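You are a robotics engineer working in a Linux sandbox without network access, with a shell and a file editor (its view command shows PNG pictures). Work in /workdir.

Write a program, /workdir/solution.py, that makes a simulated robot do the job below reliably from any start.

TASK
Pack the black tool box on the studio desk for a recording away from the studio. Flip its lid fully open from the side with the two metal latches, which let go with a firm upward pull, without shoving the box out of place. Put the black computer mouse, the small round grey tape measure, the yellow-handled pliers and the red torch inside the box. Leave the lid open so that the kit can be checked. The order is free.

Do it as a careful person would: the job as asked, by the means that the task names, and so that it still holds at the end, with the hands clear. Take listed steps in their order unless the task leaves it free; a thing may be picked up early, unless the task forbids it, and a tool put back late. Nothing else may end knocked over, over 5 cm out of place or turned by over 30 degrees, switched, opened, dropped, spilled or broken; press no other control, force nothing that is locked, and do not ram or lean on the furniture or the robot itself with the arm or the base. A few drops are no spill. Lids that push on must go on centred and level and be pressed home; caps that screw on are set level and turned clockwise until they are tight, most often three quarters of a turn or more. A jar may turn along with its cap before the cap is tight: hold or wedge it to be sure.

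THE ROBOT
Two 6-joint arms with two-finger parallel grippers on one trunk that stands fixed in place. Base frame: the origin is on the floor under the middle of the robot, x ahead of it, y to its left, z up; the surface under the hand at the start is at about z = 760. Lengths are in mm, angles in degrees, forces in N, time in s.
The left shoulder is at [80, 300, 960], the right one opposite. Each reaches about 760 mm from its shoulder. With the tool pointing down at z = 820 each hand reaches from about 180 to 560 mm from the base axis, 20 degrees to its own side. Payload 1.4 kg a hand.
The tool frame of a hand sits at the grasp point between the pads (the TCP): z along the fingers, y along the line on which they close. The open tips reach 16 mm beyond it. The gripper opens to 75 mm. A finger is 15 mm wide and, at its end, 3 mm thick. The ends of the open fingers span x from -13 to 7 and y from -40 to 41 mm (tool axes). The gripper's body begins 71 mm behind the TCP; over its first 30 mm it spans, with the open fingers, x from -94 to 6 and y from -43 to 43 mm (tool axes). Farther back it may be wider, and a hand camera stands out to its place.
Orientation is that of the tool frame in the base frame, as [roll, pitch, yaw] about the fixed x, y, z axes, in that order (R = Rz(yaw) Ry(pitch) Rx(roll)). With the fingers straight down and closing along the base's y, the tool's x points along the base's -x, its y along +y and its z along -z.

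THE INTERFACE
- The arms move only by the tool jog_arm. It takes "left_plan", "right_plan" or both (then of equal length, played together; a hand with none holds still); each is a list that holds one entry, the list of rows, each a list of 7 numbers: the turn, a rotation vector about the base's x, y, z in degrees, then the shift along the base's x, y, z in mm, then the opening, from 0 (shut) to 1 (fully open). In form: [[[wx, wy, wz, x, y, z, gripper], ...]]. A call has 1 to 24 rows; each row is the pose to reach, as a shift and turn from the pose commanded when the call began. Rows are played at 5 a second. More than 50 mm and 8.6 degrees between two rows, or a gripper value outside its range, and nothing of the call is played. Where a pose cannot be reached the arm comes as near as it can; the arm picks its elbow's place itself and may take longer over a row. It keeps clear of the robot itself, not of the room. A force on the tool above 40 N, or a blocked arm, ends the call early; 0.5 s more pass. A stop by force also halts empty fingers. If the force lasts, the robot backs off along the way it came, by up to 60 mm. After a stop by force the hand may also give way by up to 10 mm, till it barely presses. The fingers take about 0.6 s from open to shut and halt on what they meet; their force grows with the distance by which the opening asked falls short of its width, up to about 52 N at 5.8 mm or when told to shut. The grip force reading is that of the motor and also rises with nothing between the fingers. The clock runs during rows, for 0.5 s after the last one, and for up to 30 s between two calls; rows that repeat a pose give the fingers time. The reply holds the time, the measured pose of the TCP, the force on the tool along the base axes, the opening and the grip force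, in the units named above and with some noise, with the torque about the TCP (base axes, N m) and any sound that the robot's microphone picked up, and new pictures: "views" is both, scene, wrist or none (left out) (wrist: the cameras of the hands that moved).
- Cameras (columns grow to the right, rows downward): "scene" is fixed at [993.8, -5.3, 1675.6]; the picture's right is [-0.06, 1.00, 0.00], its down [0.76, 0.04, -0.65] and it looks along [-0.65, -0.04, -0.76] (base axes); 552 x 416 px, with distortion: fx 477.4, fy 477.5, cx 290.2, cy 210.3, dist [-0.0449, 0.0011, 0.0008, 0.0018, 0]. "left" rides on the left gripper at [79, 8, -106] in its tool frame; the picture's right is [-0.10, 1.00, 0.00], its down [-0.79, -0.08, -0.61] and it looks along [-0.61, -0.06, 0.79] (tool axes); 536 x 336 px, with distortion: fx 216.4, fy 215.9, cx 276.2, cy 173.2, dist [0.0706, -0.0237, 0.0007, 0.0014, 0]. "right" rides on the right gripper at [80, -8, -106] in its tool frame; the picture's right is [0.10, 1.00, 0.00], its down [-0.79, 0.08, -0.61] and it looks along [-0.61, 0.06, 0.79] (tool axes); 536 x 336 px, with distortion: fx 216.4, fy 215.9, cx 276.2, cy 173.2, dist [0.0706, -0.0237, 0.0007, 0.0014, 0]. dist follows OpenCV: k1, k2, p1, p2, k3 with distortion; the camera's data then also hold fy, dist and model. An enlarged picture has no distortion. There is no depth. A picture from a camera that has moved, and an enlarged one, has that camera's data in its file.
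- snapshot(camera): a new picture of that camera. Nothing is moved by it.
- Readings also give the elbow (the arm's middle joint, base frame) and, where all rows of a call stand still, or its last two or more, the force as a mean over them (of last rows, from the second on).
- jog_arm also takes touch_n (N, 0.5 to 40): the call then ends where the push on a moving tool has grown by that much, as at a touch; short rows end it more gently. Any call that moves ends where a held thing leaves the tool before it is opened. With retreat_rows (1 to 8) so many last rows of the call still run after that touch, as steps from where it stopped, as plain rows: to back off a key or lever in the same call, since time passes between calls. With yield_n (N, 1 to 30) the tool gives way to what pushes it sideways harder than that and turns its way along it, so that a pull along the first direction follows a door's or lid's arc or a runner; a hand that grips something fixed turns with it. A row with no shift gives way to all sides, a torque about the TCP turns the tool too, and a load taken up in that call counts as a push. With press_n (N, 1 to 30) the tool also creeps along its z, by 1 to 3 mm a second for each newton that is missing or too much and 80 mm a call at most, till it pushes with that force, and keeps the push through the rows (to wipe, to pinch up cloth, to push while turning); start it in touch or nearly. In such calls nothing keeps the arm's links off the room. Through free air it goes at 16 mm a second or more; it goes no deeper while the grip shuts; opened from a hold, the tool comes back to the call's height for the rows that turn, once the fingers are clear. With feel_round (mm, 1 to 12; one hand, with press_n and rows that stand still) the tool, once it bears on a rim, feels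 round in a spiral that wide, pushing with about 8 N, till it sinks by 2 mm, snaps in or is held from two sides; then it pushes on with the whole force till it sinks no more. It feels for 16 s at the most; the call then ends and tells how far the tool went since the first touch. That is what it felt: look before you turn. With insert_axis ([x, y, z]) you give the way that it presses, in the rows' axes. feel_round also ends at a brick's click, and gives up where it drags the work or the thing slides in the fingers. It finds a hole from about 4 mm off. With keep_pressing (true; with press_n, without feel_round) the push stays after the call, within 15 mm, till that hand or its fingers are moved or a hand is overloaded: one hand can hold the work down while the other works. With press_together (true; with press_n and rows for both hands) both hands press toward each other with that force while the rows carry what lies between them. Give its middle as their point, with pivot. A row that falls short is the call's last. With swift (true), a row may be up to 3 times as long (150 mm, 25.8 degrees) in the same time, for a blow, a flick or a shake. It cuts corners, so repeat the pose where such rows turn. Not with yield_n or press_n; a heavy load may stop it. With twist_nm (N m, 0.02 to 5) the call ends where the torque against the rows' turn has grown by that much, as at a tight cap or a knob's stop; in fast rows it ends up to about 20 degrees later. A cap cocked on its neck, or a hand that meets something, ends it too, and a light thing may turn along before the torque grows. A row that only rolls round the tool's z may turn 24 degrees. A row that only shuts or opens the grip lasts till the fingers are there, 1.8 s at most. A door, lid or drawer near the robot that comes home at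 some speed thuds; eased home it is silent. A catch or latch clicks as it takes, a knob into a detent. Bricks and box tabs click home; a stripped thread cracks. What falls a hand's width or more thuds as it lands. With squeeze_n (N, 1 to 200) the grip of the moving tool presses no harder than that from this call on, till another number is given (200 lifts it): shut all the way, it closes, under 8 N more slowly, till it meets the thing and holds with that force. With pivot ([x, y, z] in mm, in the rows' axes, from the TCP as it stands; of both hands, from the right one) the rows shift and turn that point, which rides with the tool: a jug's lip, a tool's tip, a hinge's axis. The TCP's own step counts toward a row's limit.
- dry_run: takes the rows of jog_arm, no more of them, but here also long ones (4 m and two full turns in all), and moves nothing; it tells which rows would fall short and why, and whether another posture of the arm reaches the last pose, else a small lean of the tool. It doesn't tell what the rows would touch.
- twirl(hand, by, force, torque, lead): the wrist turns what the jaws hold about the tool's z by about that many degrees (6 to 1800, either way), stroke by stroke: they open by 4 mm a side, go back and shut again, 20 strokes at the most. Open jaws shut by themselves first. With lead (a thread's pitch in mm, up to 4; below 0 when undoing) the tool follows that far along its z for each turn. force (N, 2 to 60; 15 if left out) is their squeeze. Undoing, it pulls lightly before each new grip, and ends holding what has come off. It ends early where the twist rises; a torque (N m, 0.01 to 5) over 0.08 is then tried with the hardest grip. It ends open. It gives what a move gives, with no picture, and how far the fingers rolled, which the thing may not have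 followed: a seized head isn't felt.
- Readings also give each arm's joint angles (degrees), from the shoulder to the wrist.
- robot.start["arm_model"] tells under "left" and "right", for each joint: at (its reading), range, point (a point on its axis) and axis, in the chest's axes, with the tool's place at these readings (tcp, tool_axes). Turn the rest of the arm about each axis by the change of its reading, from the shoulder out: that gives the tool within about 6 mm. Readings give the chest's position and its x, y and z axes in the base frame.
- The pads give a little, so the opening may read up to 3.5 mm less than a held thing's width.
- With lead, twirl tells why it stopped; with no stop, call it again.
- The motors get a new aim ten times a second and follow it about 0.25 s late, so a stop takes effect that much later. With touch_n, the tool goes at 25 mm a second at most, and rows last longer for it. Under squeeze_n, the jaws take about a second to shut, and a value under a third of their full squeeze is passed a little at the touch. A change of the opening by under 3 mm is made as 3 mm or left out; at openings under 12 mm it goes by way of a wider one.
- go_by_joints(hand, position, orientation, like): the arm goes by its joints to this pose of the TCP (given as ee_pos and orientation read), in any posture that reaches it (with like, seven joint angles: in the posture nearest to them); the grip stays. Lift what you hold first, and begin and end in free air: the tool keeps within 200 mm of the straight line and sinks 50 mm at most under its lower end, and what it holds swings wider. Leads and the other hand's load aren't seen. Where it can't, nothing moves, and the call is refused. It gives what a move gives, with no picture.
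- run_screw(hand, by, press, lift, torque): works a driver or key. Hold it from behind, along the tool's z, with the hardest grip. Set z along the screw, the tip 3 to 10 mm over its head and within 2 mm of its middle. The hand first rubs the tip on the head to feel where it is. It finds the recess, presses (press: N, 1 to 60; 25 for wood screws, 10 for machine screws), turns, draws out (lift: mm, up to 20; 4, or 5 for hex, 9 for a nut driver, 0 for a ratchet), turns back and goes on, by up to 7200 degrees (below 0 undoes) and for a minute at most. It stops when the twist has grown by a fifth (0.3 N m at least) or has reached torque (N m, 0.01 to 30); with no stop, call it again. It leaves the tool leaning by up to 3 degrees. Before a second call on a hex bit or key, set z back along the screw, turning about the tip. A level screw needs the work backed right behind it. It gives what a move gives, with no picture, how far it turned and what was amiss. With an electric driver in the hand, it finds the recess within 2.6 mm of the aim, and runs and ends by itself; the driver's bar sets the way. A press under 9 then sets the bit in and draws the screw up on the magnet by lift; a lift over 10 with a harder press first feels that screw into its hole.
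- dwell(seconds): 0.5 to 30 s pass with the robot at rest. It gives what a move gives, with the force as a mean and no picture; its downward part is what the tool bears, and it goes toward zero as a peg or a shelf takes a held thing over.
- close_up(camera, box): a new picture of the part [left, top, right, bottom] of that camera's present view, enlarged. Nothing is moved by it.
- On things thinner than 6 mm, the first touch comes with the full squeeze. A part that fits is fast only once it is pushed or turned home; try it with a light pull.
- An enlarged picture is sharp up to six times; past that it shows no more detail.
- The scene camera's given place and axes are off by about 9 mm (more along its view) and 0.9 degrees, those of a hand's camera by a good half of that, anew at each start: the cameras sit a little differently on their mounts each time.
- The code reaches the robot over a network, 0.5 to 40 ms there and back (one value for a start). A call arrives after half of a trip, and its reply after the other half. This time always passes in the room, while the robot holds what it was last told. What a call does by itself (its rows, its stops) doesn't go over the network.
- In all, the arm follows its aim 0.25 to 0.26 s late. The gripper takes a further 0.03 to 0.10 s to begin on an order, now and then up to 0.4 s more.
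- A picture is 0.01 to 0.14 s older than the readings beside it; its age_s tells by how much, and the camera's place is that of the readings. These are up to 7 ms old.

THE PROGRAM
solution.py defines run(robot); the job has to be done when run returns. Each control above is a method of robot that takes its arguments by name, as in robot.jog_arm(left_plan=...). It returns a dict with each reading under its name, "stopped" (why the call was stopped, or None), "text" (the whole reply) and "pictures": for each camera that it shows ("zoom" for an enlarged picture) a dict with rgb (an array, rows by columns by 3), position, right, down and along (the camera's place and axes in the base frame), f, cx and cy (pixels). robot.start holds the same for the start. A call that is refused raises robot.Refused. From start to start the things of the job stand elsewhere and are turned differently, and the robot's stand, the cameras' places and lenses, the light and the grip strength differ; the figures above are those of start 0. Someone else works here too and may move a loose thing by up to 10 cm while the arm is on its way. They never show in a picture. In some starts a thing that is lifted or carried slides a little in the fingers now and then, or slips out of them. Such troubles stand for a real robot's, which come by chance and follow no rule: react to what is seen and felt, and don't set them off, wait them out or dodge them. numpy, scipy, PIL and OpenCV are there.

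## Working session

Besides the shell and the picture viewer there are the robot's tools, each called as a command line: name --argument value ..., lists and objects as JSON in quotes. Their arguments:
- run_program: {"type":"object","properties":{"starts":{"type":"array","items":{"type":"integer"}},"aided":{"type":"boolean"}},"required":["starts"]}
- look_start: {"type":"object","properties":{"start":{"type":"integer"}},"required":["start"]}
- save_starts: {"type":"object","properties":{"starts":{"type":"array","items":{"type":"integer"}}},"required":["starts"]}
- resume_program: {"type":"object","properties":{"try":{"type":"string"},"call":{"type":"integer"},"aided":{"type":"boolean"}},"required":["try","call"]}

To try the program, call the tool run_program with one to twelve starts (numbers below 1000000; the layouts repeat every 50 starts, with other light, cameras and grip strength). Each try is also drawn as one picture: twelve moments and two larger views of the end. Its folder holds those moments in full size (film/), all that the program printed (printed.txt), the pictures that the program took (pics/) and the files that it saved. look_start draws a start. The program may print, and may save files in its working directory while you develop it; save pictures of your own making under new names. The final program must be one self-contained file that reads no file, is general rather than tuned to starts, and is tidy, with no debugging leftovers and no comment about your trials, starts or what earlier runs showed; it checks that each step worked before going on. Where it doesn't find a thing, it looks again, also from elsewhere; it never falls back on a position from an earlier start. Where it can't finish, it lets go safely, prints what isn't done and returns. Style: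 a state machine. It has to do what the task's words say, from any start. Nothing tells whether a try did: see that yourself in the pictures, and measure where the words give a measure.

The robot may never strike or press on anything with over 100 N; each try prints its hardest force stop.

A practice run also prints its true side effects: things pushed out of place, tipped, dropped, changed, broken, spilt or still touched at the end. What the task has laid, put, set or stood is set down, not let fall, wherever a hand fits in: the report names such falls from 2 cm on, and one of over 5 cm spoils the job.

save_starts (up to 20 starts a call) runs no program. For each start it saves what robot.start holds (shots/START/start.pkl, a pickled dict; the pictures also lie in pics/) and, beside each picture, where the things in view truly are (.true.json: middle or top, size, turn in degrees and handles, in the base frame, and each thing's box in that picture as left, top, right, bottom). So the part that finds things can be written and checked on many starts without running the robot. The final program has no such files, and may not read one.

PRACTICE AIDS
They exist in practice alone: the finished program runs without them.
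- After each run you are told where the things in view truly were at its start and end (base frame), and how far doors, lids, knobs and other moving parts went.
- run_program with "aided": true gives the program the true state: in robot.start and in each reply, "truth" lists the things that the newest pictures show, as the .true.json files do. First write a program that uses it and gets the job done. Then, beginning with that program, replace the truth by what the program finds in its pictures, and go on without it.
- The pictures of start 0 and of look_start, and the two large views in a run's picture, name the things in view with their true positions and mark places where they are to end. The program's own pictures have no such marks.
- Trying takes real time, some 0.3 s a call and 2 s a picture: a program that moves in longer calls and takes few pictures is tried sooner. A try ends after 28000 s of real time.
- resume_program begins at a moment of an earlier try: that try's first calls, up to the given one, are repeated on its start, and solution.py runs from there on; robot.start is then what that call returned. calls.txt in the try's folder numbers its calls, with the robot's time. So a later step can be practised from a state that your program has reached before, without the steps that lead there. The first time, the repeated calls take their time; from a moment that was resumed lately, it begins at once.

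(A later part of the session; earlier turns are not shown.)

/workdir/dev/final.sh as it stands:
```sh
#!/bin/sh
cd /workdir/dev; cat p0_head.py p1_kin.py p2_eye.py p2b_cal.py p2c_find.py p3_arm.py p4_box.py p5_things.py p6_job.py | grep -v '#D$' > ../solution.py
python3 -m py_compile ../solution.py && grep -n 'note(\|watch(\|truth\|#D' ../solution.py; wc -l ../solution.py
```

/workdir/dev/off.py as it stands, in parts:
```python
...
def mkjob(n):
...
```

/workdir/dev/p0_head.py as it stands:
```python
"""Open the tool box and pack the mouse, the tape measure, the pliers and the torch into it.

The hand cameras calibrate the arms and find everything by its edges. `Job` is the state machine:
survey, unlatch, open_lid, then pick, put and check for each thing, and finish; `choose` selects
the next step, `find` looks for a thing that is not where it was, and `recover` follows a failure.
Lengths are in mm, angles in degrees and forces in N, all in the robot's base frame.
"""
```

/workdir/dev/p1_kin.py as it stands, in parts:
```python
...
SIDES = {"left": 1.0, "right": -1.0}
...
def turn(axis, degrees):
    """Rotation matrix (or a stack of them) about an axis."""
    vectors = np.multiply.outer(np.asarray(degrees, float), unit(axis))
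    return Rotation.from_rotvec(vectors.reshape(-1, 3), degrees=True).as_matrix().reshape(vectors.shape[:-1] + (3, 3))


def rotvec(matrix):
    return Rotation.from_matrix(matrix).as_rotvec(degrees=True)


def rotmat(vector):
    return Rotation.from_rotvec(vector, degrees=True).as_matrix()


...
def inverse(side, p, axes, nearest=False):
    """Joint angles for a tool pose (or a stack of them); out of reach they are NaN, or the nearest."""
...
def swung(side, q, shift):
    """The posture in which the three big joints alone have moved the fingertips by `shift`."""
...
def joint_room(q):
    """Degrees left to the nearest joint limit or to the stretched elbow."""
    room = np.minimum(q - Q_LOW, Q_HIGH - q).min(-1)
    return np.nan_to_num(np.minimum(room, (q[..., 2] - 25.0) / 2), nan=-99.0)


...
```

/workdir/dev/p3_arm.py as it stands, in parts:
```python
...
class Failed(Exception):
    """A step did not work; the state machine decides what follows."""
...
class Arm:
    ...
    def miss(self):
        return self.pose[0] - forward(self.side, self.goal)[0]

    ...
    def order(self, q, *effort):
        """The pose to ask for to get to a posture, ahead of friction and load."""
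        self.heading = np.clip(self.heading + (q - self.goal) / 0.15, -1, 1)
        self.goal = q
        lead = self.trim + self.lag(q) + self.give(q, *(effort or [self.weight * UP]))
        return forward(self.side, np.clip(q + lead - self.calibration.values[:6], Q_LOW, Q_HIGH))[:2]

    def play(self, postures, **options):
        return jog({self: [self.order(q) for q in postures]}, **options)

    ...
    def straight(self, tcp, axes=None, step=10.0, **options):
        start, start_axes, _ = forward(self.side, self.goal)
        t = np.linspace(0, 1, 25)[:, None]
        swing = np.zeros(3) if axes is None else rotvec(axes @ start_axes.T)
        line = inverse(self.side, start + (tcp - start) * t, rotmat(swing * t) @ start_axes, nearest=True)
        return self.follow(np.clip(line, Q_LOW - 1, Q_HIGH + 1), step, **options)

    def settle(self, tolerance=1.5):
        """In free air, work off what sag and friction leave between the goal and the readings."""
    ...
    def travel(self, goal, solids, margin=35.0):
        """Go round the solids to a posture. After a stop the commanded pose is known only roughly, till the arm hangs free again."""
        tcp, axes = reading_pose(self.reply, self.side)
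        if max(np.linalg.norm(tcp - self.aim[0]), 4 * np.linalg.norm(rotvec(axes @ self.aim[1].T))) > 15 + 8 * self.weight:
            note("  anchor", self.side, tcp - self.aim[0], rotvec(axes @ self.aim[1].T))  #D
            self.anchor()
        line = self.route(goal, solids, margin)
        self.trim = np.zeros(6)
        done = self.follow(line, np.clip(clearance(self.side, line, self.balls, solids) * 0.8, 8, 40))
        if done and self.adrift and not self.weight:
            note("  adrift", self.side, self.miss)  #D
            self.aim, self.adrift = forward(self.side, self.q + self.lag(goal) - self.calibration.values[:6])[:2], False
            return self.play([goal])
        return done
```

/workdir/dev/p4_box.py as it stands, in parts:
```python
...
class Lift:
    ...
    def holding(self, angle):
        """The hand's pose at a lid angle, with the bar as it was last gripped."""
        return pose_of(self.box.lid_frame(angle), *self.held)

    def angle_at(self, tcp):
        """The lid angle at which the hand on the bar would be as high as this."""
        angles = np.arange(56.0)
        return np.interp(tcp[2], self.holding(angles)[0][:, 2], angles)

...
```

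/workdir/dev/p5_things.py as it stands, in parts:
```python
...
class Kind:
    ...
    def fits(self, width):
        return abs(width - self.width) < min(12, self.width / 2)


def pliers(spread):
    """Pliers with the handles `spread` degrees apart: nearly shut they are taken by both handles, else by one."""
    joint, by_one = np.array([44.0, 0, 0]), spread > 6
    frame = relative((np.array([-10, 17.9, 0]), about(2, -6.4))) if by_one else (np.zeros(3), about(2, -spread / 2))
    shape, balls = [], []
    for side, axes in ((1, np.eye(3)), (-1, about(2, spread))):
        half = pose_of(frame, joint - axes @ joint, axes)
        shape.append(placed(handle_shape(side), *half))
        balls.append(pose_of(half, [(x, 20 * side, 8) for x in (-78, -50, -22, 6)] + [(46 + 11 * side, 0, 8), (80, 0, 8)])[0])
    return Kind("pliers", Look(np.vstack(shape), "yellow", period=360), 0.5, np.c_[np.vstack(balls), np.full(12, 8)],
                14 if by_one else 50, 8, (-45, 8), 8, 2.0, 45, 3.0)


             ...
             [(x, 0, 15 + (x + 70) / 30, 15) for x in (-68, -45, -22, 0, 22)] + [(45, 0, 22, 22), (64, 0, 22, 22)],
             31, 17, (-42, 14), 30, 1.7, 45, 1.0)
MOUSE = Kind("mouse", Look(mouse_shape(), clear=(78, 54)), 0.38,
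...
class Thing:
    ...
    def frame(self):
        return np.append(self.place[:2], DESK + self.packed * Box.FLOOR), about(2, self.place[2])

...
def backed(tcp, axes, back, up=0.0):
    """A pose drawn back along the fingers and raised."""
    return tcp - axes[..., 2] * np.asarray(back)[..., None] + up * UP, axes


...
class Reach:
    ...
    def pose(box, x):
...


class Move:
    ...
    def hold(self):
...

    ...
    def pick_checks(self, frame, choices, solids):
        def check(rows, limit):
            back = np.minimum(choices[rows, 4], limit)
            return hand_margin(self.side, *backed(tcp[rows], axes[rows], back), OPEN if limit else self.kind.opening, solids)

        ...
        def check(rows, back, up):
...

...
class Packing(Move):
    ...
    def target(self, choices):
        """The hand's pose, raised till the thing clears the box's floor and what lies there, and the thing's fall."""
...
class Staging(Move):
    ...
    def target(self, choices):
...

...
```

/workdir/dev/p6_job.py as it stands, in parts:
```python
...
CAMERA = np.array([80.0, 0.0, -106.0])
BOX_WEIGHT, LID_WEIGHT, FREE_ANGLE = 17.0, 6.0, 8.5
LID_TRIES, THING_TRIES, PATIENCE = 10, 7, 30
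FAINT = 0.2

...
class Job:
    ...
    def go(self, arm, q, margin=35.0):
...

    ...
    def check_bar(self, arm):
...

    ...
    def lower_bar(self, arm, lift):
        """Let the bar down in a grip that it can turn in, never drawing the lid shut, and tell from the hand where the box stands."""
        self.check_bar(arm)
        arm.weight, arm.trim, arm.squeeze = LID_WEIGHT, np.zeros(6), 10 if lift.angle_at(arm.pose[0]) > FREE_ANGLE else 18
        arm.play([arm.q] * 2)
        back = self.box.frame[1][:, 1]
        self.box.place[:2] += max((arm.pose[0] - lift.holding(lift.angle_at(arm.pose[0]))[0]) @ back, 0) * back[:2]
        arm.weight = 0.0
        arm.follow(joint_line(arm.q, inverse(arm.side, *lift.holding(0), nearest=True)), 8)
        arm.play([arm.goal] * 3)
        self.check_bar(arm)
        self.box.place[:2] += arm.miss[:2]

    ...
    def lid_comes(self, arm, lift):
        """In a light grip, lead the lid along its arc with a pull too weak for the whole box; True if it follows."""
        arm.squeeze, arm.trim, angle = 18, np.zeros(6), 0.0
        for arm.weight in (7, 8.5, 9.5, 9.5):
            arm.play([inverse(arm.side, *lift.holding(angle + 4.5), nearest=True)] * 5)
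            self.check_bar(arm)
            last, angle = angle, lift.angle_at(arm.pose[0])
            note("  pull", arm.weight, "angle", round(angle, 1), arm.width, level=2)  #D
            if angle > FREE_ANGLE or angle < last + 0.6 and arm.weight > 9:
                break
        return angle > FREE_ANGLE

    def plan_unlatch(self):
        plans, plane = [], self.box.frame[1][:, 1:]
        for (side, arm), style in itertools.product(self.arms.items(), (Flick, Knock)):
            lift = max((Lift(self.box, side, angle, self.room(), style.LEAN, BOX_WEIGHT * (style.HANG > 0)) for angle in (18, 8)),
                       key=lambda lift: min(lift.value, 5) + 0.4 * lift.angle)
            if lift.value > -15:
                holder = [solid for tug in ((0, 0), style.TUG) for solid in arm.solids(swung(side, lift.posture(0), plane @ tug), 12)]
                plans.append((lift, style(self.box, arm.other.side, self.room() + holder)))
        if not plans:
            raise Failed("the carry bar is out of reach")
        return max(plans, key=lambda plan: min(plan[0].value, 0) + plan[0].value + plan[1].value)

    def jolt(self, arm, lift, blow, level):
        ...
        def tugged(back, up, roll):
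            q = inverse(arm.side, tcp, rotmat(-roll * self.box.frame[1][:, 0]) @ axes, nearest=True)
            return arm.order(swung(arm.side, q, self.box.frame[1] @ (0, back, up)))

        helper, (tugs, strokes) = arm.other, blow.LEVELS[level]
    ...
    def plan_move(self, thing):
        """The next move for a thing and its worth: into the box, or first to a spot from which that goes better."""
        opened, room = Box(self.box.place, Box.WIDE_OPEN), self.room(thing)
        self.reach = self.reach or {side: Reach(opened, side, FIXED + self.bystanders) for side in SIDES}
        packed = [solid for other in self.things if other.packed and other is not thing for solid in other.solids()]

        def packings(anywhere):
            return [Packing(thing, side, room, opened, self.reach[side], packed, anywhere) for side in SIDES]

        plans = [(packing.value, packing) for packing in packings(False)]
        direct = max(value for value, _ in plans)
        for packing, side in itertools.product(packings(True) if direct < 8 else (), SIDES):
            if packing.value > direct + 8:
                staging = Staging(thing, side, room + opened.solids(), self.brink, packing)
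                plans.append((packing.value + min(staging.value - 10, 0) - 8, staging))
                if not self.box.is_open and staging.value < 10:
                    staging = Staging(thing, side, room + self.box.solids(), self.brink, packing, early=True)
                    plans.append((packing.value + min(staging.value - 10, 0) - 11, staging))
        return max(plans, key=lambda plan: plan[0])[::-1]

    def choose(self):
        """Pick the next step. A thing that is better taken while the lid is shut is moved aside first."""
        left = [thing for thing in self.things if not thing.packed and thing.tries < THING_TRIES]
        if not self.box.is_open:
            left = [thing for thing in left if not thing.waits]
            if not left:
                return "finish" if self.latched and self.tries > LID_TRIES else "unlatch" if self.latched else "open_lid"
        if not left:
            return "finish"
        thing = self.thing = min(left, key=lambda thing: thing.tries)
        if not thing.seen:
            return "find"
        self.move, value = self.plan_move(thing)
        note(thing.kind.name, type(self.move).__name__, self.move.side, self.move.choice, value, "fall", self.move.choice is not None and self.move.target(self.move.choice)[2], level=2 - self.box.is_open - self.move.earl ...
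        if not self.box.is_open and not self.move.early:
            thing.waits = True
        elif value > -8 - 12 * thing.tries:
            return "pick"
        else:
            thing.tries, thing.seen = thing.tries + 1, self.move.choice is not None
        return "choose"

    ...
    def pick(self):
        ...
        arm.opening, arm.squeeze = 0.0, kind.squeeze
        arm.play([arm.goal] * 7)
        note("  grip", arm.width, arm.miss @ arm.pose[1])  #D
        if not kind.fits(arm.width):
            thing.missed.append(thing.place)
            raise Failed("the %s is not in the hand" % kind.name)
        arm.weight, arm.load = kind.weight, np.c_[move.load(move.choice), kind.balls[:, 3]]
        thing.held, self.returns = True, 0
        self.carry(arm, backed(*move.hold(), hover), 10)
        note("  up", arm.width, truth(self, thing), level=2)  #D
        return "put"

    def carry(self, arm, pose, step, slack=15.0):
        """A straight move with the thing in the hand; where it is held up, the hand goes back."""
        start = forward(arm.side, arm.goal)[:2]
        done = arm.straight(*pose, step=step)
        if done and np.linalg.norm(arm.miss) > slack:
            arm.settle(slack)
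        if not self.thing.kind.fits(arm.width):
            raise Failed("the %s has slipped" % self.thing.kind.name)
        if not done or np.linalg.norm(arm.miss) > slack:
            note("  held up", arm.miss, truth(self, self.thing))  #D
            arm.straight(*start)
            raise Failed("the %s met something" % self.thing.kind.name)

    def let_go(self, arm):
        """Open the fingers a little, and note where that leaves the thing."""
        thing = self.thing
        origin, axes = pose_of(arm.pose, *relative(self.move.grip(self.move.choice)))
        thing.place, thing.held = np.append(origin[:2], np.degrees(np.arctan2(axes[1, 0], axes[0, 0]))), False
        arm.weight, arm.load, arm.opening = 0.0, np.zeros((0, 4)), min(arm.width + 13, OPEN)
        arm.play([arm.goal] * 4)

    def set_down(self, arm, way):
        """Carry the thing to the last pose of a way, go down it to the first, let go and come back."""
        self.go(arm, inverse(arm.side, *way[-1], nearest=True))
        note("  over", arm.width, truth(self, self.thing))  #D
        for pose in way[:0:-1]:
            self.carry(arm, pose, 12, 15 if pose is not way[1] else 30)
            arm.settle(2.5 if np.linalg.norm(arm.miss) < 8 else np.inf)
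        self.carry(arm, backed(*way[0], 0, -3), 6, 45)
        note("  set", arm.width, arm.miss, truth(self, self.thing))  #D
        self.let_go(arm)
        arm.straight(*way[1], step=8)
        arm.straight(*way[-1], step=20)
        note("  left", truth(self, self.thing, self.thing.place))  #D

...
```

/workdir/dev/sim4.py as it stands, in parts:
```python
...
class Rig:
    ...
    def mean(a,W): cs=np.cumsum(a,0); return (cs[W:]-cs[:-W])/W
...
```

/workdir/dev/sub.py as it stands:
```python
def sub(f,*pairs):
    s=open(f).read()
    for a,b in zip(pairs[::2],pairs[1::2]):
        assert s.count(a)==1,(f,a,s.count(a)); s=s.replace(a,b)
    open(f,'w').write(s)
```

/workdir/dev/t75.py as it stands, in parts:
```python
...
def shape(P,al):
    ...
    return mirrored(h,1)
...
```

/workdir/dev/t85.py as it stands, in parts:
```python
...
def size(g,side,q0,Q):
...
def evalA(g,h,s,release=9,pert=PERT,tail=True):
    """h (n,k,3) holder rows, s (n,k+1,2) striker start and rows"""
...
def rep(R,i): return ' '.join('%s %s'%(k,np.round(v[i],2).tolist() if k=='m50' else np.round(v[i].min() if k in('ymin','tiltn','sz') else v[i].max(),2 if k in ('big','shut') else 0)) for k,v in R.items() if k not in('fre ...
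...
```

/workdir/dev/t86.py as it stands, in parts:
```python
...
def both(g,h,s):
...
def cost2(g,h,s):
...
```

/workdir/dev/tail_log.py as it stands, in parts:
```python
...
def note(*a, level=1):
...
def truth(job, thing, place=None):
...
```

```bash
cd /workdir/dev; export OMP_NUM_THREADS=1 OPENBLAS_NUM_THREADS=1; cat > t99.py <<'EOF'
from t86 import *
def optimise(G,h,s,sh,ss,iters=14,n=100,seed=0):
    rng=np.random.default_rng(seed); mu=np.r_[np.ravel(h),np.ravel(s)].astype(float); sd=np.r_[np.broadcast_to(sh,np.shape(h)).ravel(),np.broadcast_to(ss,np.shape(s)).ravel()].astype(float); nh=np.size(h); best=(-9,mu); sd[nh:nh+2]=0
    for it in range(iters):
        X=mu+sd*rng.normal(size=(n,len(mu))); X[0]=mu; X[1]=best[1]; X[:,-2]=np.minimum(X[:,-2],-12); X[:,0:nh:3]=np.clip(X[:,0:nh:3],-22,10); X[:,nh::2]=np.minimum(X[:,nh::2],30)
        v=np.mean([cost2(g,X[:,:nh].reshape(n,-1,3),X[:,nh:].reshape(n,-1,2)) for g in G],0); o=np.argsort(-v)[:n//8]
        if v[o[0]]>best[0]: best=(v[o[0]],X[o[0]])
        w=np.linspace(1,.3,len(o)); w/=w.sum(); new=w@X[o]; sd=.65*sd+.35*np.sqrt(w@(X[o]-mu)**2); mu=new
    x=np.round(best[1]); return best[0],x[:nh].reshape(-1,3),x[nh:].reshape(-1,2)
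G=[Rig(mkjob(n)) for n in (16,2,9,35)]
for name,h,s in (('L0',[(0,-20,0),(0,-36,0)],[(-2,-52),(18,93),(-42,75)]),('L1',[(-48,32,12),(-8,-103,12),(-8,-40,0)],[(-2,-52),(8,-80),(54,35),(-14,125)]),('L1 no roll',[(-48,32,0),(-8,-103,0),(-8,-40,0)],[(-2,-52),(8,-80),(54,35),(-14,125)])):
    print(name,[np.round(evalA(g,np.array([h],float),np.array([s],float))['m50'][0],2).tolist() for g in G],flush=True)
for h,s in [([(-20,35,0),(-5,-100,0),(-5,-35,0)],[(-2,-52),(4,-77),(30,45),(-18,120)])]:
    t=time.time(); v,h,s=optimise(G,h,s,(10,16,0),(8,12),iters=16,n=70); print(round(v,2),h.tolist(),s.tolist(),round(time.time()-t))
    for g in G:
        for R in both(g,h[None],s[None]): print('   ',rep(R,0),flush=True)
EOF
(nohup python3 t99.py > /tmp/c.txt 2>&1 &); sleep 8
cat > /tmp/e4.py <<'EOF'
import sys; sys.path.insert(0,'/workdir/dev')
from sub import sub
sub('p4_box.py',
'''    def angle_at(self, tcp):
''','''    def rolled(self, tcp, axes, most, least):
        """The posture with the hand rolled the way the lid opens, by as much as the joints allow."""
        q = inverse(self.side, tcp, turn(self.box.frame[1][:, 0], -np.linspace(most, least, 25)) @ axes, nearest=True)
        return q[np.minimum(joint_room(q), 8).argmax()]

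    def angle_at(self, tcp):
''')
s=open('p6_job.py').read()
a=s.index('        arm.squeeze, arm.trim, angle = 18'); b=s.index('    def plan_unlatch(')
s=s[:a]+'''        arm.squeeze, arm.trim, angles = 18, np.zeros(6), [0.0]
        for arm.weight in (7, 8.5, 9.5, 9.5):
            lead = angles[-1] + 4.5
            arm.play([lift.rolled(*lift.holding(lead), 0, -1.5 * lead)] * 5)
            self.check_bar(arm)
            angles.append(lift.angle_at(arm.pose[0]))
            note("  pull", arm.weight, "angle", round(angles[-1], 1), arm.width, level=2)  #D
            if angles[-1] > min(angles[1] + 5.5, 14):
                return True
        return False

'''+s[b:]
a=s.index('    def carry('); b=s.index('    def let_go(')
s=s[:a]+'''    def carry(self, arm, pose, step, slack=12.0, tolerance=2.5):
        """A straight move with the thing in the hand; False if something holds it up by more than `slack`."""
        done = arm.straight(*pose, step=step)
        if done and arm.miss[2] < 7:
            arm.settle(tolerance)
        if not self.thing.kind.fits(arm.width):
            raise Failed("the %s has slipped" % self.thing.kind.name)
        note("  carry", arm.miss, level=2 - (arm.miss[2] > slack))  #D
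        return done and arm.miss[2] < slack and np.linalg.norm(arm.miss) < slack + 15

'''+s[b:]
a=s.index('    def set_down('); b=s.index('    def check(')
s=s[:a]+'''    def set_down(self, arm, way, slack=45.0):
        """Carry the thing to the last pose of a way, go down it to within `slack` of the first, let go and come back."""
        self.go(arm, inverse(arm.side, *way[-1], nearest=True))
        note("  over", arm.width, truth(self, self.thing))  #D
        if all(self.carry(arm, pose, 12) for pose in way[:1:-1]) and self.carry(arm, way[1], 12, max(slack - 15, 12)):
            if self.carry(arm, backed(*way[0], 0, -3), 6, slack, np.inf):
                note("  set", arm.width, arm.miss, truth(self, self.thing))  #D
                self.let_go(arm)
            arm.straight(*way[1], step=8)
        arm.straight(*way[-1], step=15)
        note("  left", truth(self, self.thing, self.thing.place))  #D
        if self.thing.held:
            raise Failed("the %s met something" % self.thing.kind.name)

    def put(self):
        """Set the thing down in the box, or on its spot on the desk."""
        move, thing = self.move, self.thing
        tcp, axes, fall = move.target(move.choice)
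        slack = np.clip(MOST_FALL + 5 * thing.tries - fall, 10, 45)
        self.set_down(self.arms[move.side], [backed(tcp, axes, *step) for step in move.WAY_OUT], slack)
        thing.tries, thing.packed, thing.waits = thing.tries - 1, isinstance(move, Packing), True
        return "check"

'''+s[b:]
open('p6_job.py','w').write(s)
sub('p6_job.py',
'''            q = inverse(arm.side, tcp, rotmat(-roll * self.box.frame[1][:, 0]) @ axes, nearest=True)
            return arm.order(swung(arm.side, q, self.box.frame[1] @ (0, back, up)))
''','''            return arm.order(swung(arm.side, lift.rolled(tcp, axes, roll, 0), self.box.frame[1] @ (0, back, up)))
''',
'BOX_WEIGHT, LID_WEIGHT, FREE_ANGLE = 17.0, 6.0, 8.5','BOX_WEIGHT, LID_WEIGHT, MOST_FALL = 17.0, 6.0, 48.0',
'> FREE_ANGLE else 18','> 8 else 18',
'''        self.carry(arm, backed(*move.hold(), hover), 10)
''','''        if not self.carry(arm, backed(*move.hold(), hover), 10, 15, 12):
            raise Failed("the %s does not come up" % kind.name)
''',
'''        """The next move for a thing and its worth: into the box, or first to a spot from which that goes better."""''',
'''        """The next move for a thing: into the box, or first to a spot from which that goes better.

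        Also its worth, and by how much that falls short of the worth of the thing's best way into the box.
        """''',
'''        direct = max(value for value, _ in plans)
        for packing, side in itertools.product(packings(True) if direct < 8 else (), SIDES):
            if packing.value > direct + 8:
''','''        best = direct = max(value for value, _ in plans)
        for packing, side in itertools.product(packings(True) if direct < 8 else (), SIDES):
            best = max(best, packing.value)
            if packing.value > direct + 8:
''',
'''        return max(plans, key=lambda plan: plan[0])[::-1]
''','''        value, move = max(plans, key=lambda plan: plan[0])
        return move, value, best - value
''',
'self.move, value = self.plan_move(thing)','self.move, value, loss = self.plan_move(thing)',
'self.move.choice, value, "fall"','self.move.choice, value, "loss", loss, "fall"',
'elif value > -8 - 12 * thing.tries:','elif value > -8 or value > HOPELESS and loss < 16 + 12 * thing.tries:',
'FAINT = 0.2','FAINT, HOPELESS = 0.2, -70.0')
sub('p3_arm.py','''        if max(np.linalg.norm(tcp - self.aim[0]), 4 * np.linalg.norm(rotvec(axes @ self.aim[1].T))) > 15 + 8 * self.weight:''',
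'''        if self.adrift and max(np.linalg.norm(tcp - self.aim[0]), 4 * np.linalg.norm(rotvec(axes @ self.aim[1].T))) > 15 + 8 * self.weight:''')
sub('p5_things.py','8, (-45, 8), 8,','8, (-62, 8), 10,','(-42, 14)','(-52, 14)')
EOF
python3 /tmp/e4.py; timeout 570 python3 t45.py 10 21 39; cat /tmp/c.txt
```

```text
10 B [K 16 8 lid13] pl:l-30 m5 f38 s16 | to:l-29 m6 f42 s40 | ta:l-12 m7 f34 s6 | mo':r18 m18> | mo':l-30 m5 f41 s19 |   122s
21 B [K 16 8 lid12] pl:r-29 m4 f40 s47 | to:r-27 m5 f44 s43 | mo:r-20 m5 f36 s25 | ta:r-14 m11 f40 s14 |   109s
39 B [K 16 8 lid13] pl:r-30 m5 f42 s52 | to:l19 m18> | to:r-18 m5 f27 s44 | mo:r-17 m6 f34 s8 | ta:r-8 m9 f32 s7 |   120s
L0 [[2.17, 2.28, 2.29, 2.39], [2.04, 2.11, 2.22, 2.21], [2.06, 2.14, 2.23, 2.24], [2.28, 2.31, 2.42, 2.44]]
L1 [[3.17, 2.99, 3.3, 3.18], [3.03, 2.85, 3.1, 2.9], [3.1, 2.9, 3.2, 3.08], [3.28, 3.06, 3.42, 3.28]]
L1 no roll [[2.83, 2.65, 3.04, 2.81], [2.76, 2.54, 2.86, 2.68], [2.7, 2.51, 2.81, 2.67], [3.0, 2.77, 3.12, 2.98]]
```

```bash
cat /tmp/c.txt; ps aux | grep -v grep | grep -E "t99|t45" | head; cd /workdir; ls; wc -l dev/p*.py
```

```text
L0 [[2.17, 2.28, 2.29, 2.39], [2.04, 2.11, 2.22, 2.21], [2.06, 2.14, 2.23, 2.24], [2.28, 2.31, 2.42, 2.44]]
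L1 [[3.17, 2.99, 3.3, 3.18], [3.03, 2.85, 3.1, 2.9], [3.1, 2.9, 3.2, 3.08], [3.28, 3.06, 3.42, 3.28]]
L1 no roll [[2.83, 2.65, 3.04, 2.81], [2.76, 2.54, 2.86, 2.68], [2.7, 2.51, 2.81, 2.67], [3.0, 2.77, 3.12, 2.98]]
2.91 [[-22.0, 50.0, 0.0], [-6.0, -93.0, 0.0], [-22.0, -6.0, 0.0]] [[-2.0, -52.0], [-18.0, -74.0], [26.0, -10.0], [-16.0, 129.0]] 365
    m50 [3.11, 2.92, 3.27, 3.1] shut 0.0 phi 1.0 tilt 9.0 tiltn -4.0 ymin -30.0 ymax 22.0 ye -12.0 z 31.0 slip -0.0 N 40.0 sz -70.0 st 91.0 big 1.0
    m50 [1.95, 2.02] shut 0.0 phi 16.0 tilt 0.0 tiltn -10.0 ymin -13.0 ymax 16.0 ye 9.0 z 29.0 slip -0.0 N 38.0 sz -65.0 st 86.0 big 1.0
    m50 [2.98, 2.8, 3.07, 2.93] shut 0.0 phi 1.0 tilt 8.0 tiltn -2.0 ymin -26.0 ymax 15.0 ye -21.0 z 32.0 slip -0.0 N 41.0 sz -70.0 st 99.0 big 1.0
    m50 [2.0, 2.05] shut 0.0 phi 14.0 tilt 2.0 tiltn -9.0 ymin -12.0 ymax 8.0 ye 6.0 z 31.0 slip -0.0 N 37.0 sz -65.0 st 93.0 big 1.0
    m50 [2.91, 2.73, 3.01, 2.89] shut 0.0 phi 1.0 tilt 7.0 tiltn -2.0 ymin -19.0 ymax 16.0 ye -14.0 z 32.0 slip -0.0 N 38.0 sz -69.0 st 97.0 big 1.0
    m50 [2.05, 2.03] shut 0.0 phi 14.0 tilt 1.0 tiltn -8.0 ymin -13.0 ymax 11.0 ye 7.0 z 30.0 slip -0.0 N 37.0 sz -65.0 st 88.0 big 1.0
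    m50 [3.15, 2.96, 3.27, 3.14] shut 0.0 phi 1.0 tilt 6.0 tiltn -3.0 ymin -25.0 ymax 17.0 ye -18.0 z 32.0 slip -0.0 N 38.0 sz -69.0 st 95.0 big 1.0
    m50 [1.99, 2.09] shut 0.0 phi 15.0 tilt 0.0 tiltn -9.0 ymin -14.0 ymax 12.0 ye 3.0 z 30.0 slip -0.0 N 37.0 sz -64.0 st 85.0 big 1.0
__pycache__
dev
pics
runs
shots
solution.py
start0
view
     8 dev/p0_head.py
   320 dev/p1_kin.py
   130 dev/p2_eye.py
    98 dev/p2b_cal.py
   161 dev/p2c_find.py
   173 dev/p3_arm.py
   252 dev/p4_box.py
   245 dev/p5_things.py
   597 dev/p6_job.py
    51 dev/probe_bot.py
    40 dev/probe_latch.py
  2075 total
```

```bash
cd /workdir; cat dev/build.sh dev/final.sh
```

```text
#!/bin/sh
# usage: build.sh [dev tails...]
cd /workdir/dev; cat p1_kin.py p2_eye.py p2b_cal.py p2c_find.py p3_arm.py p4_box.py $(ls p5_*.py 2>/dev/null) p6_job.py "$@" > ../solution.py
#!/bin/sh
cd /workdir/dev; cat p0_head.py p1_kin.py p2_eye.py p2b_cal.py p2c_find.py p3_arm.py p4_box.py p5_things.py p6_job.py | grep -v '#D$' > ../solution.py
python3 -m py_compile ../solution.py && grep -n 'note(\|watch(\|truth\|#D' ../solution.py; wc -l ../solution.py
```

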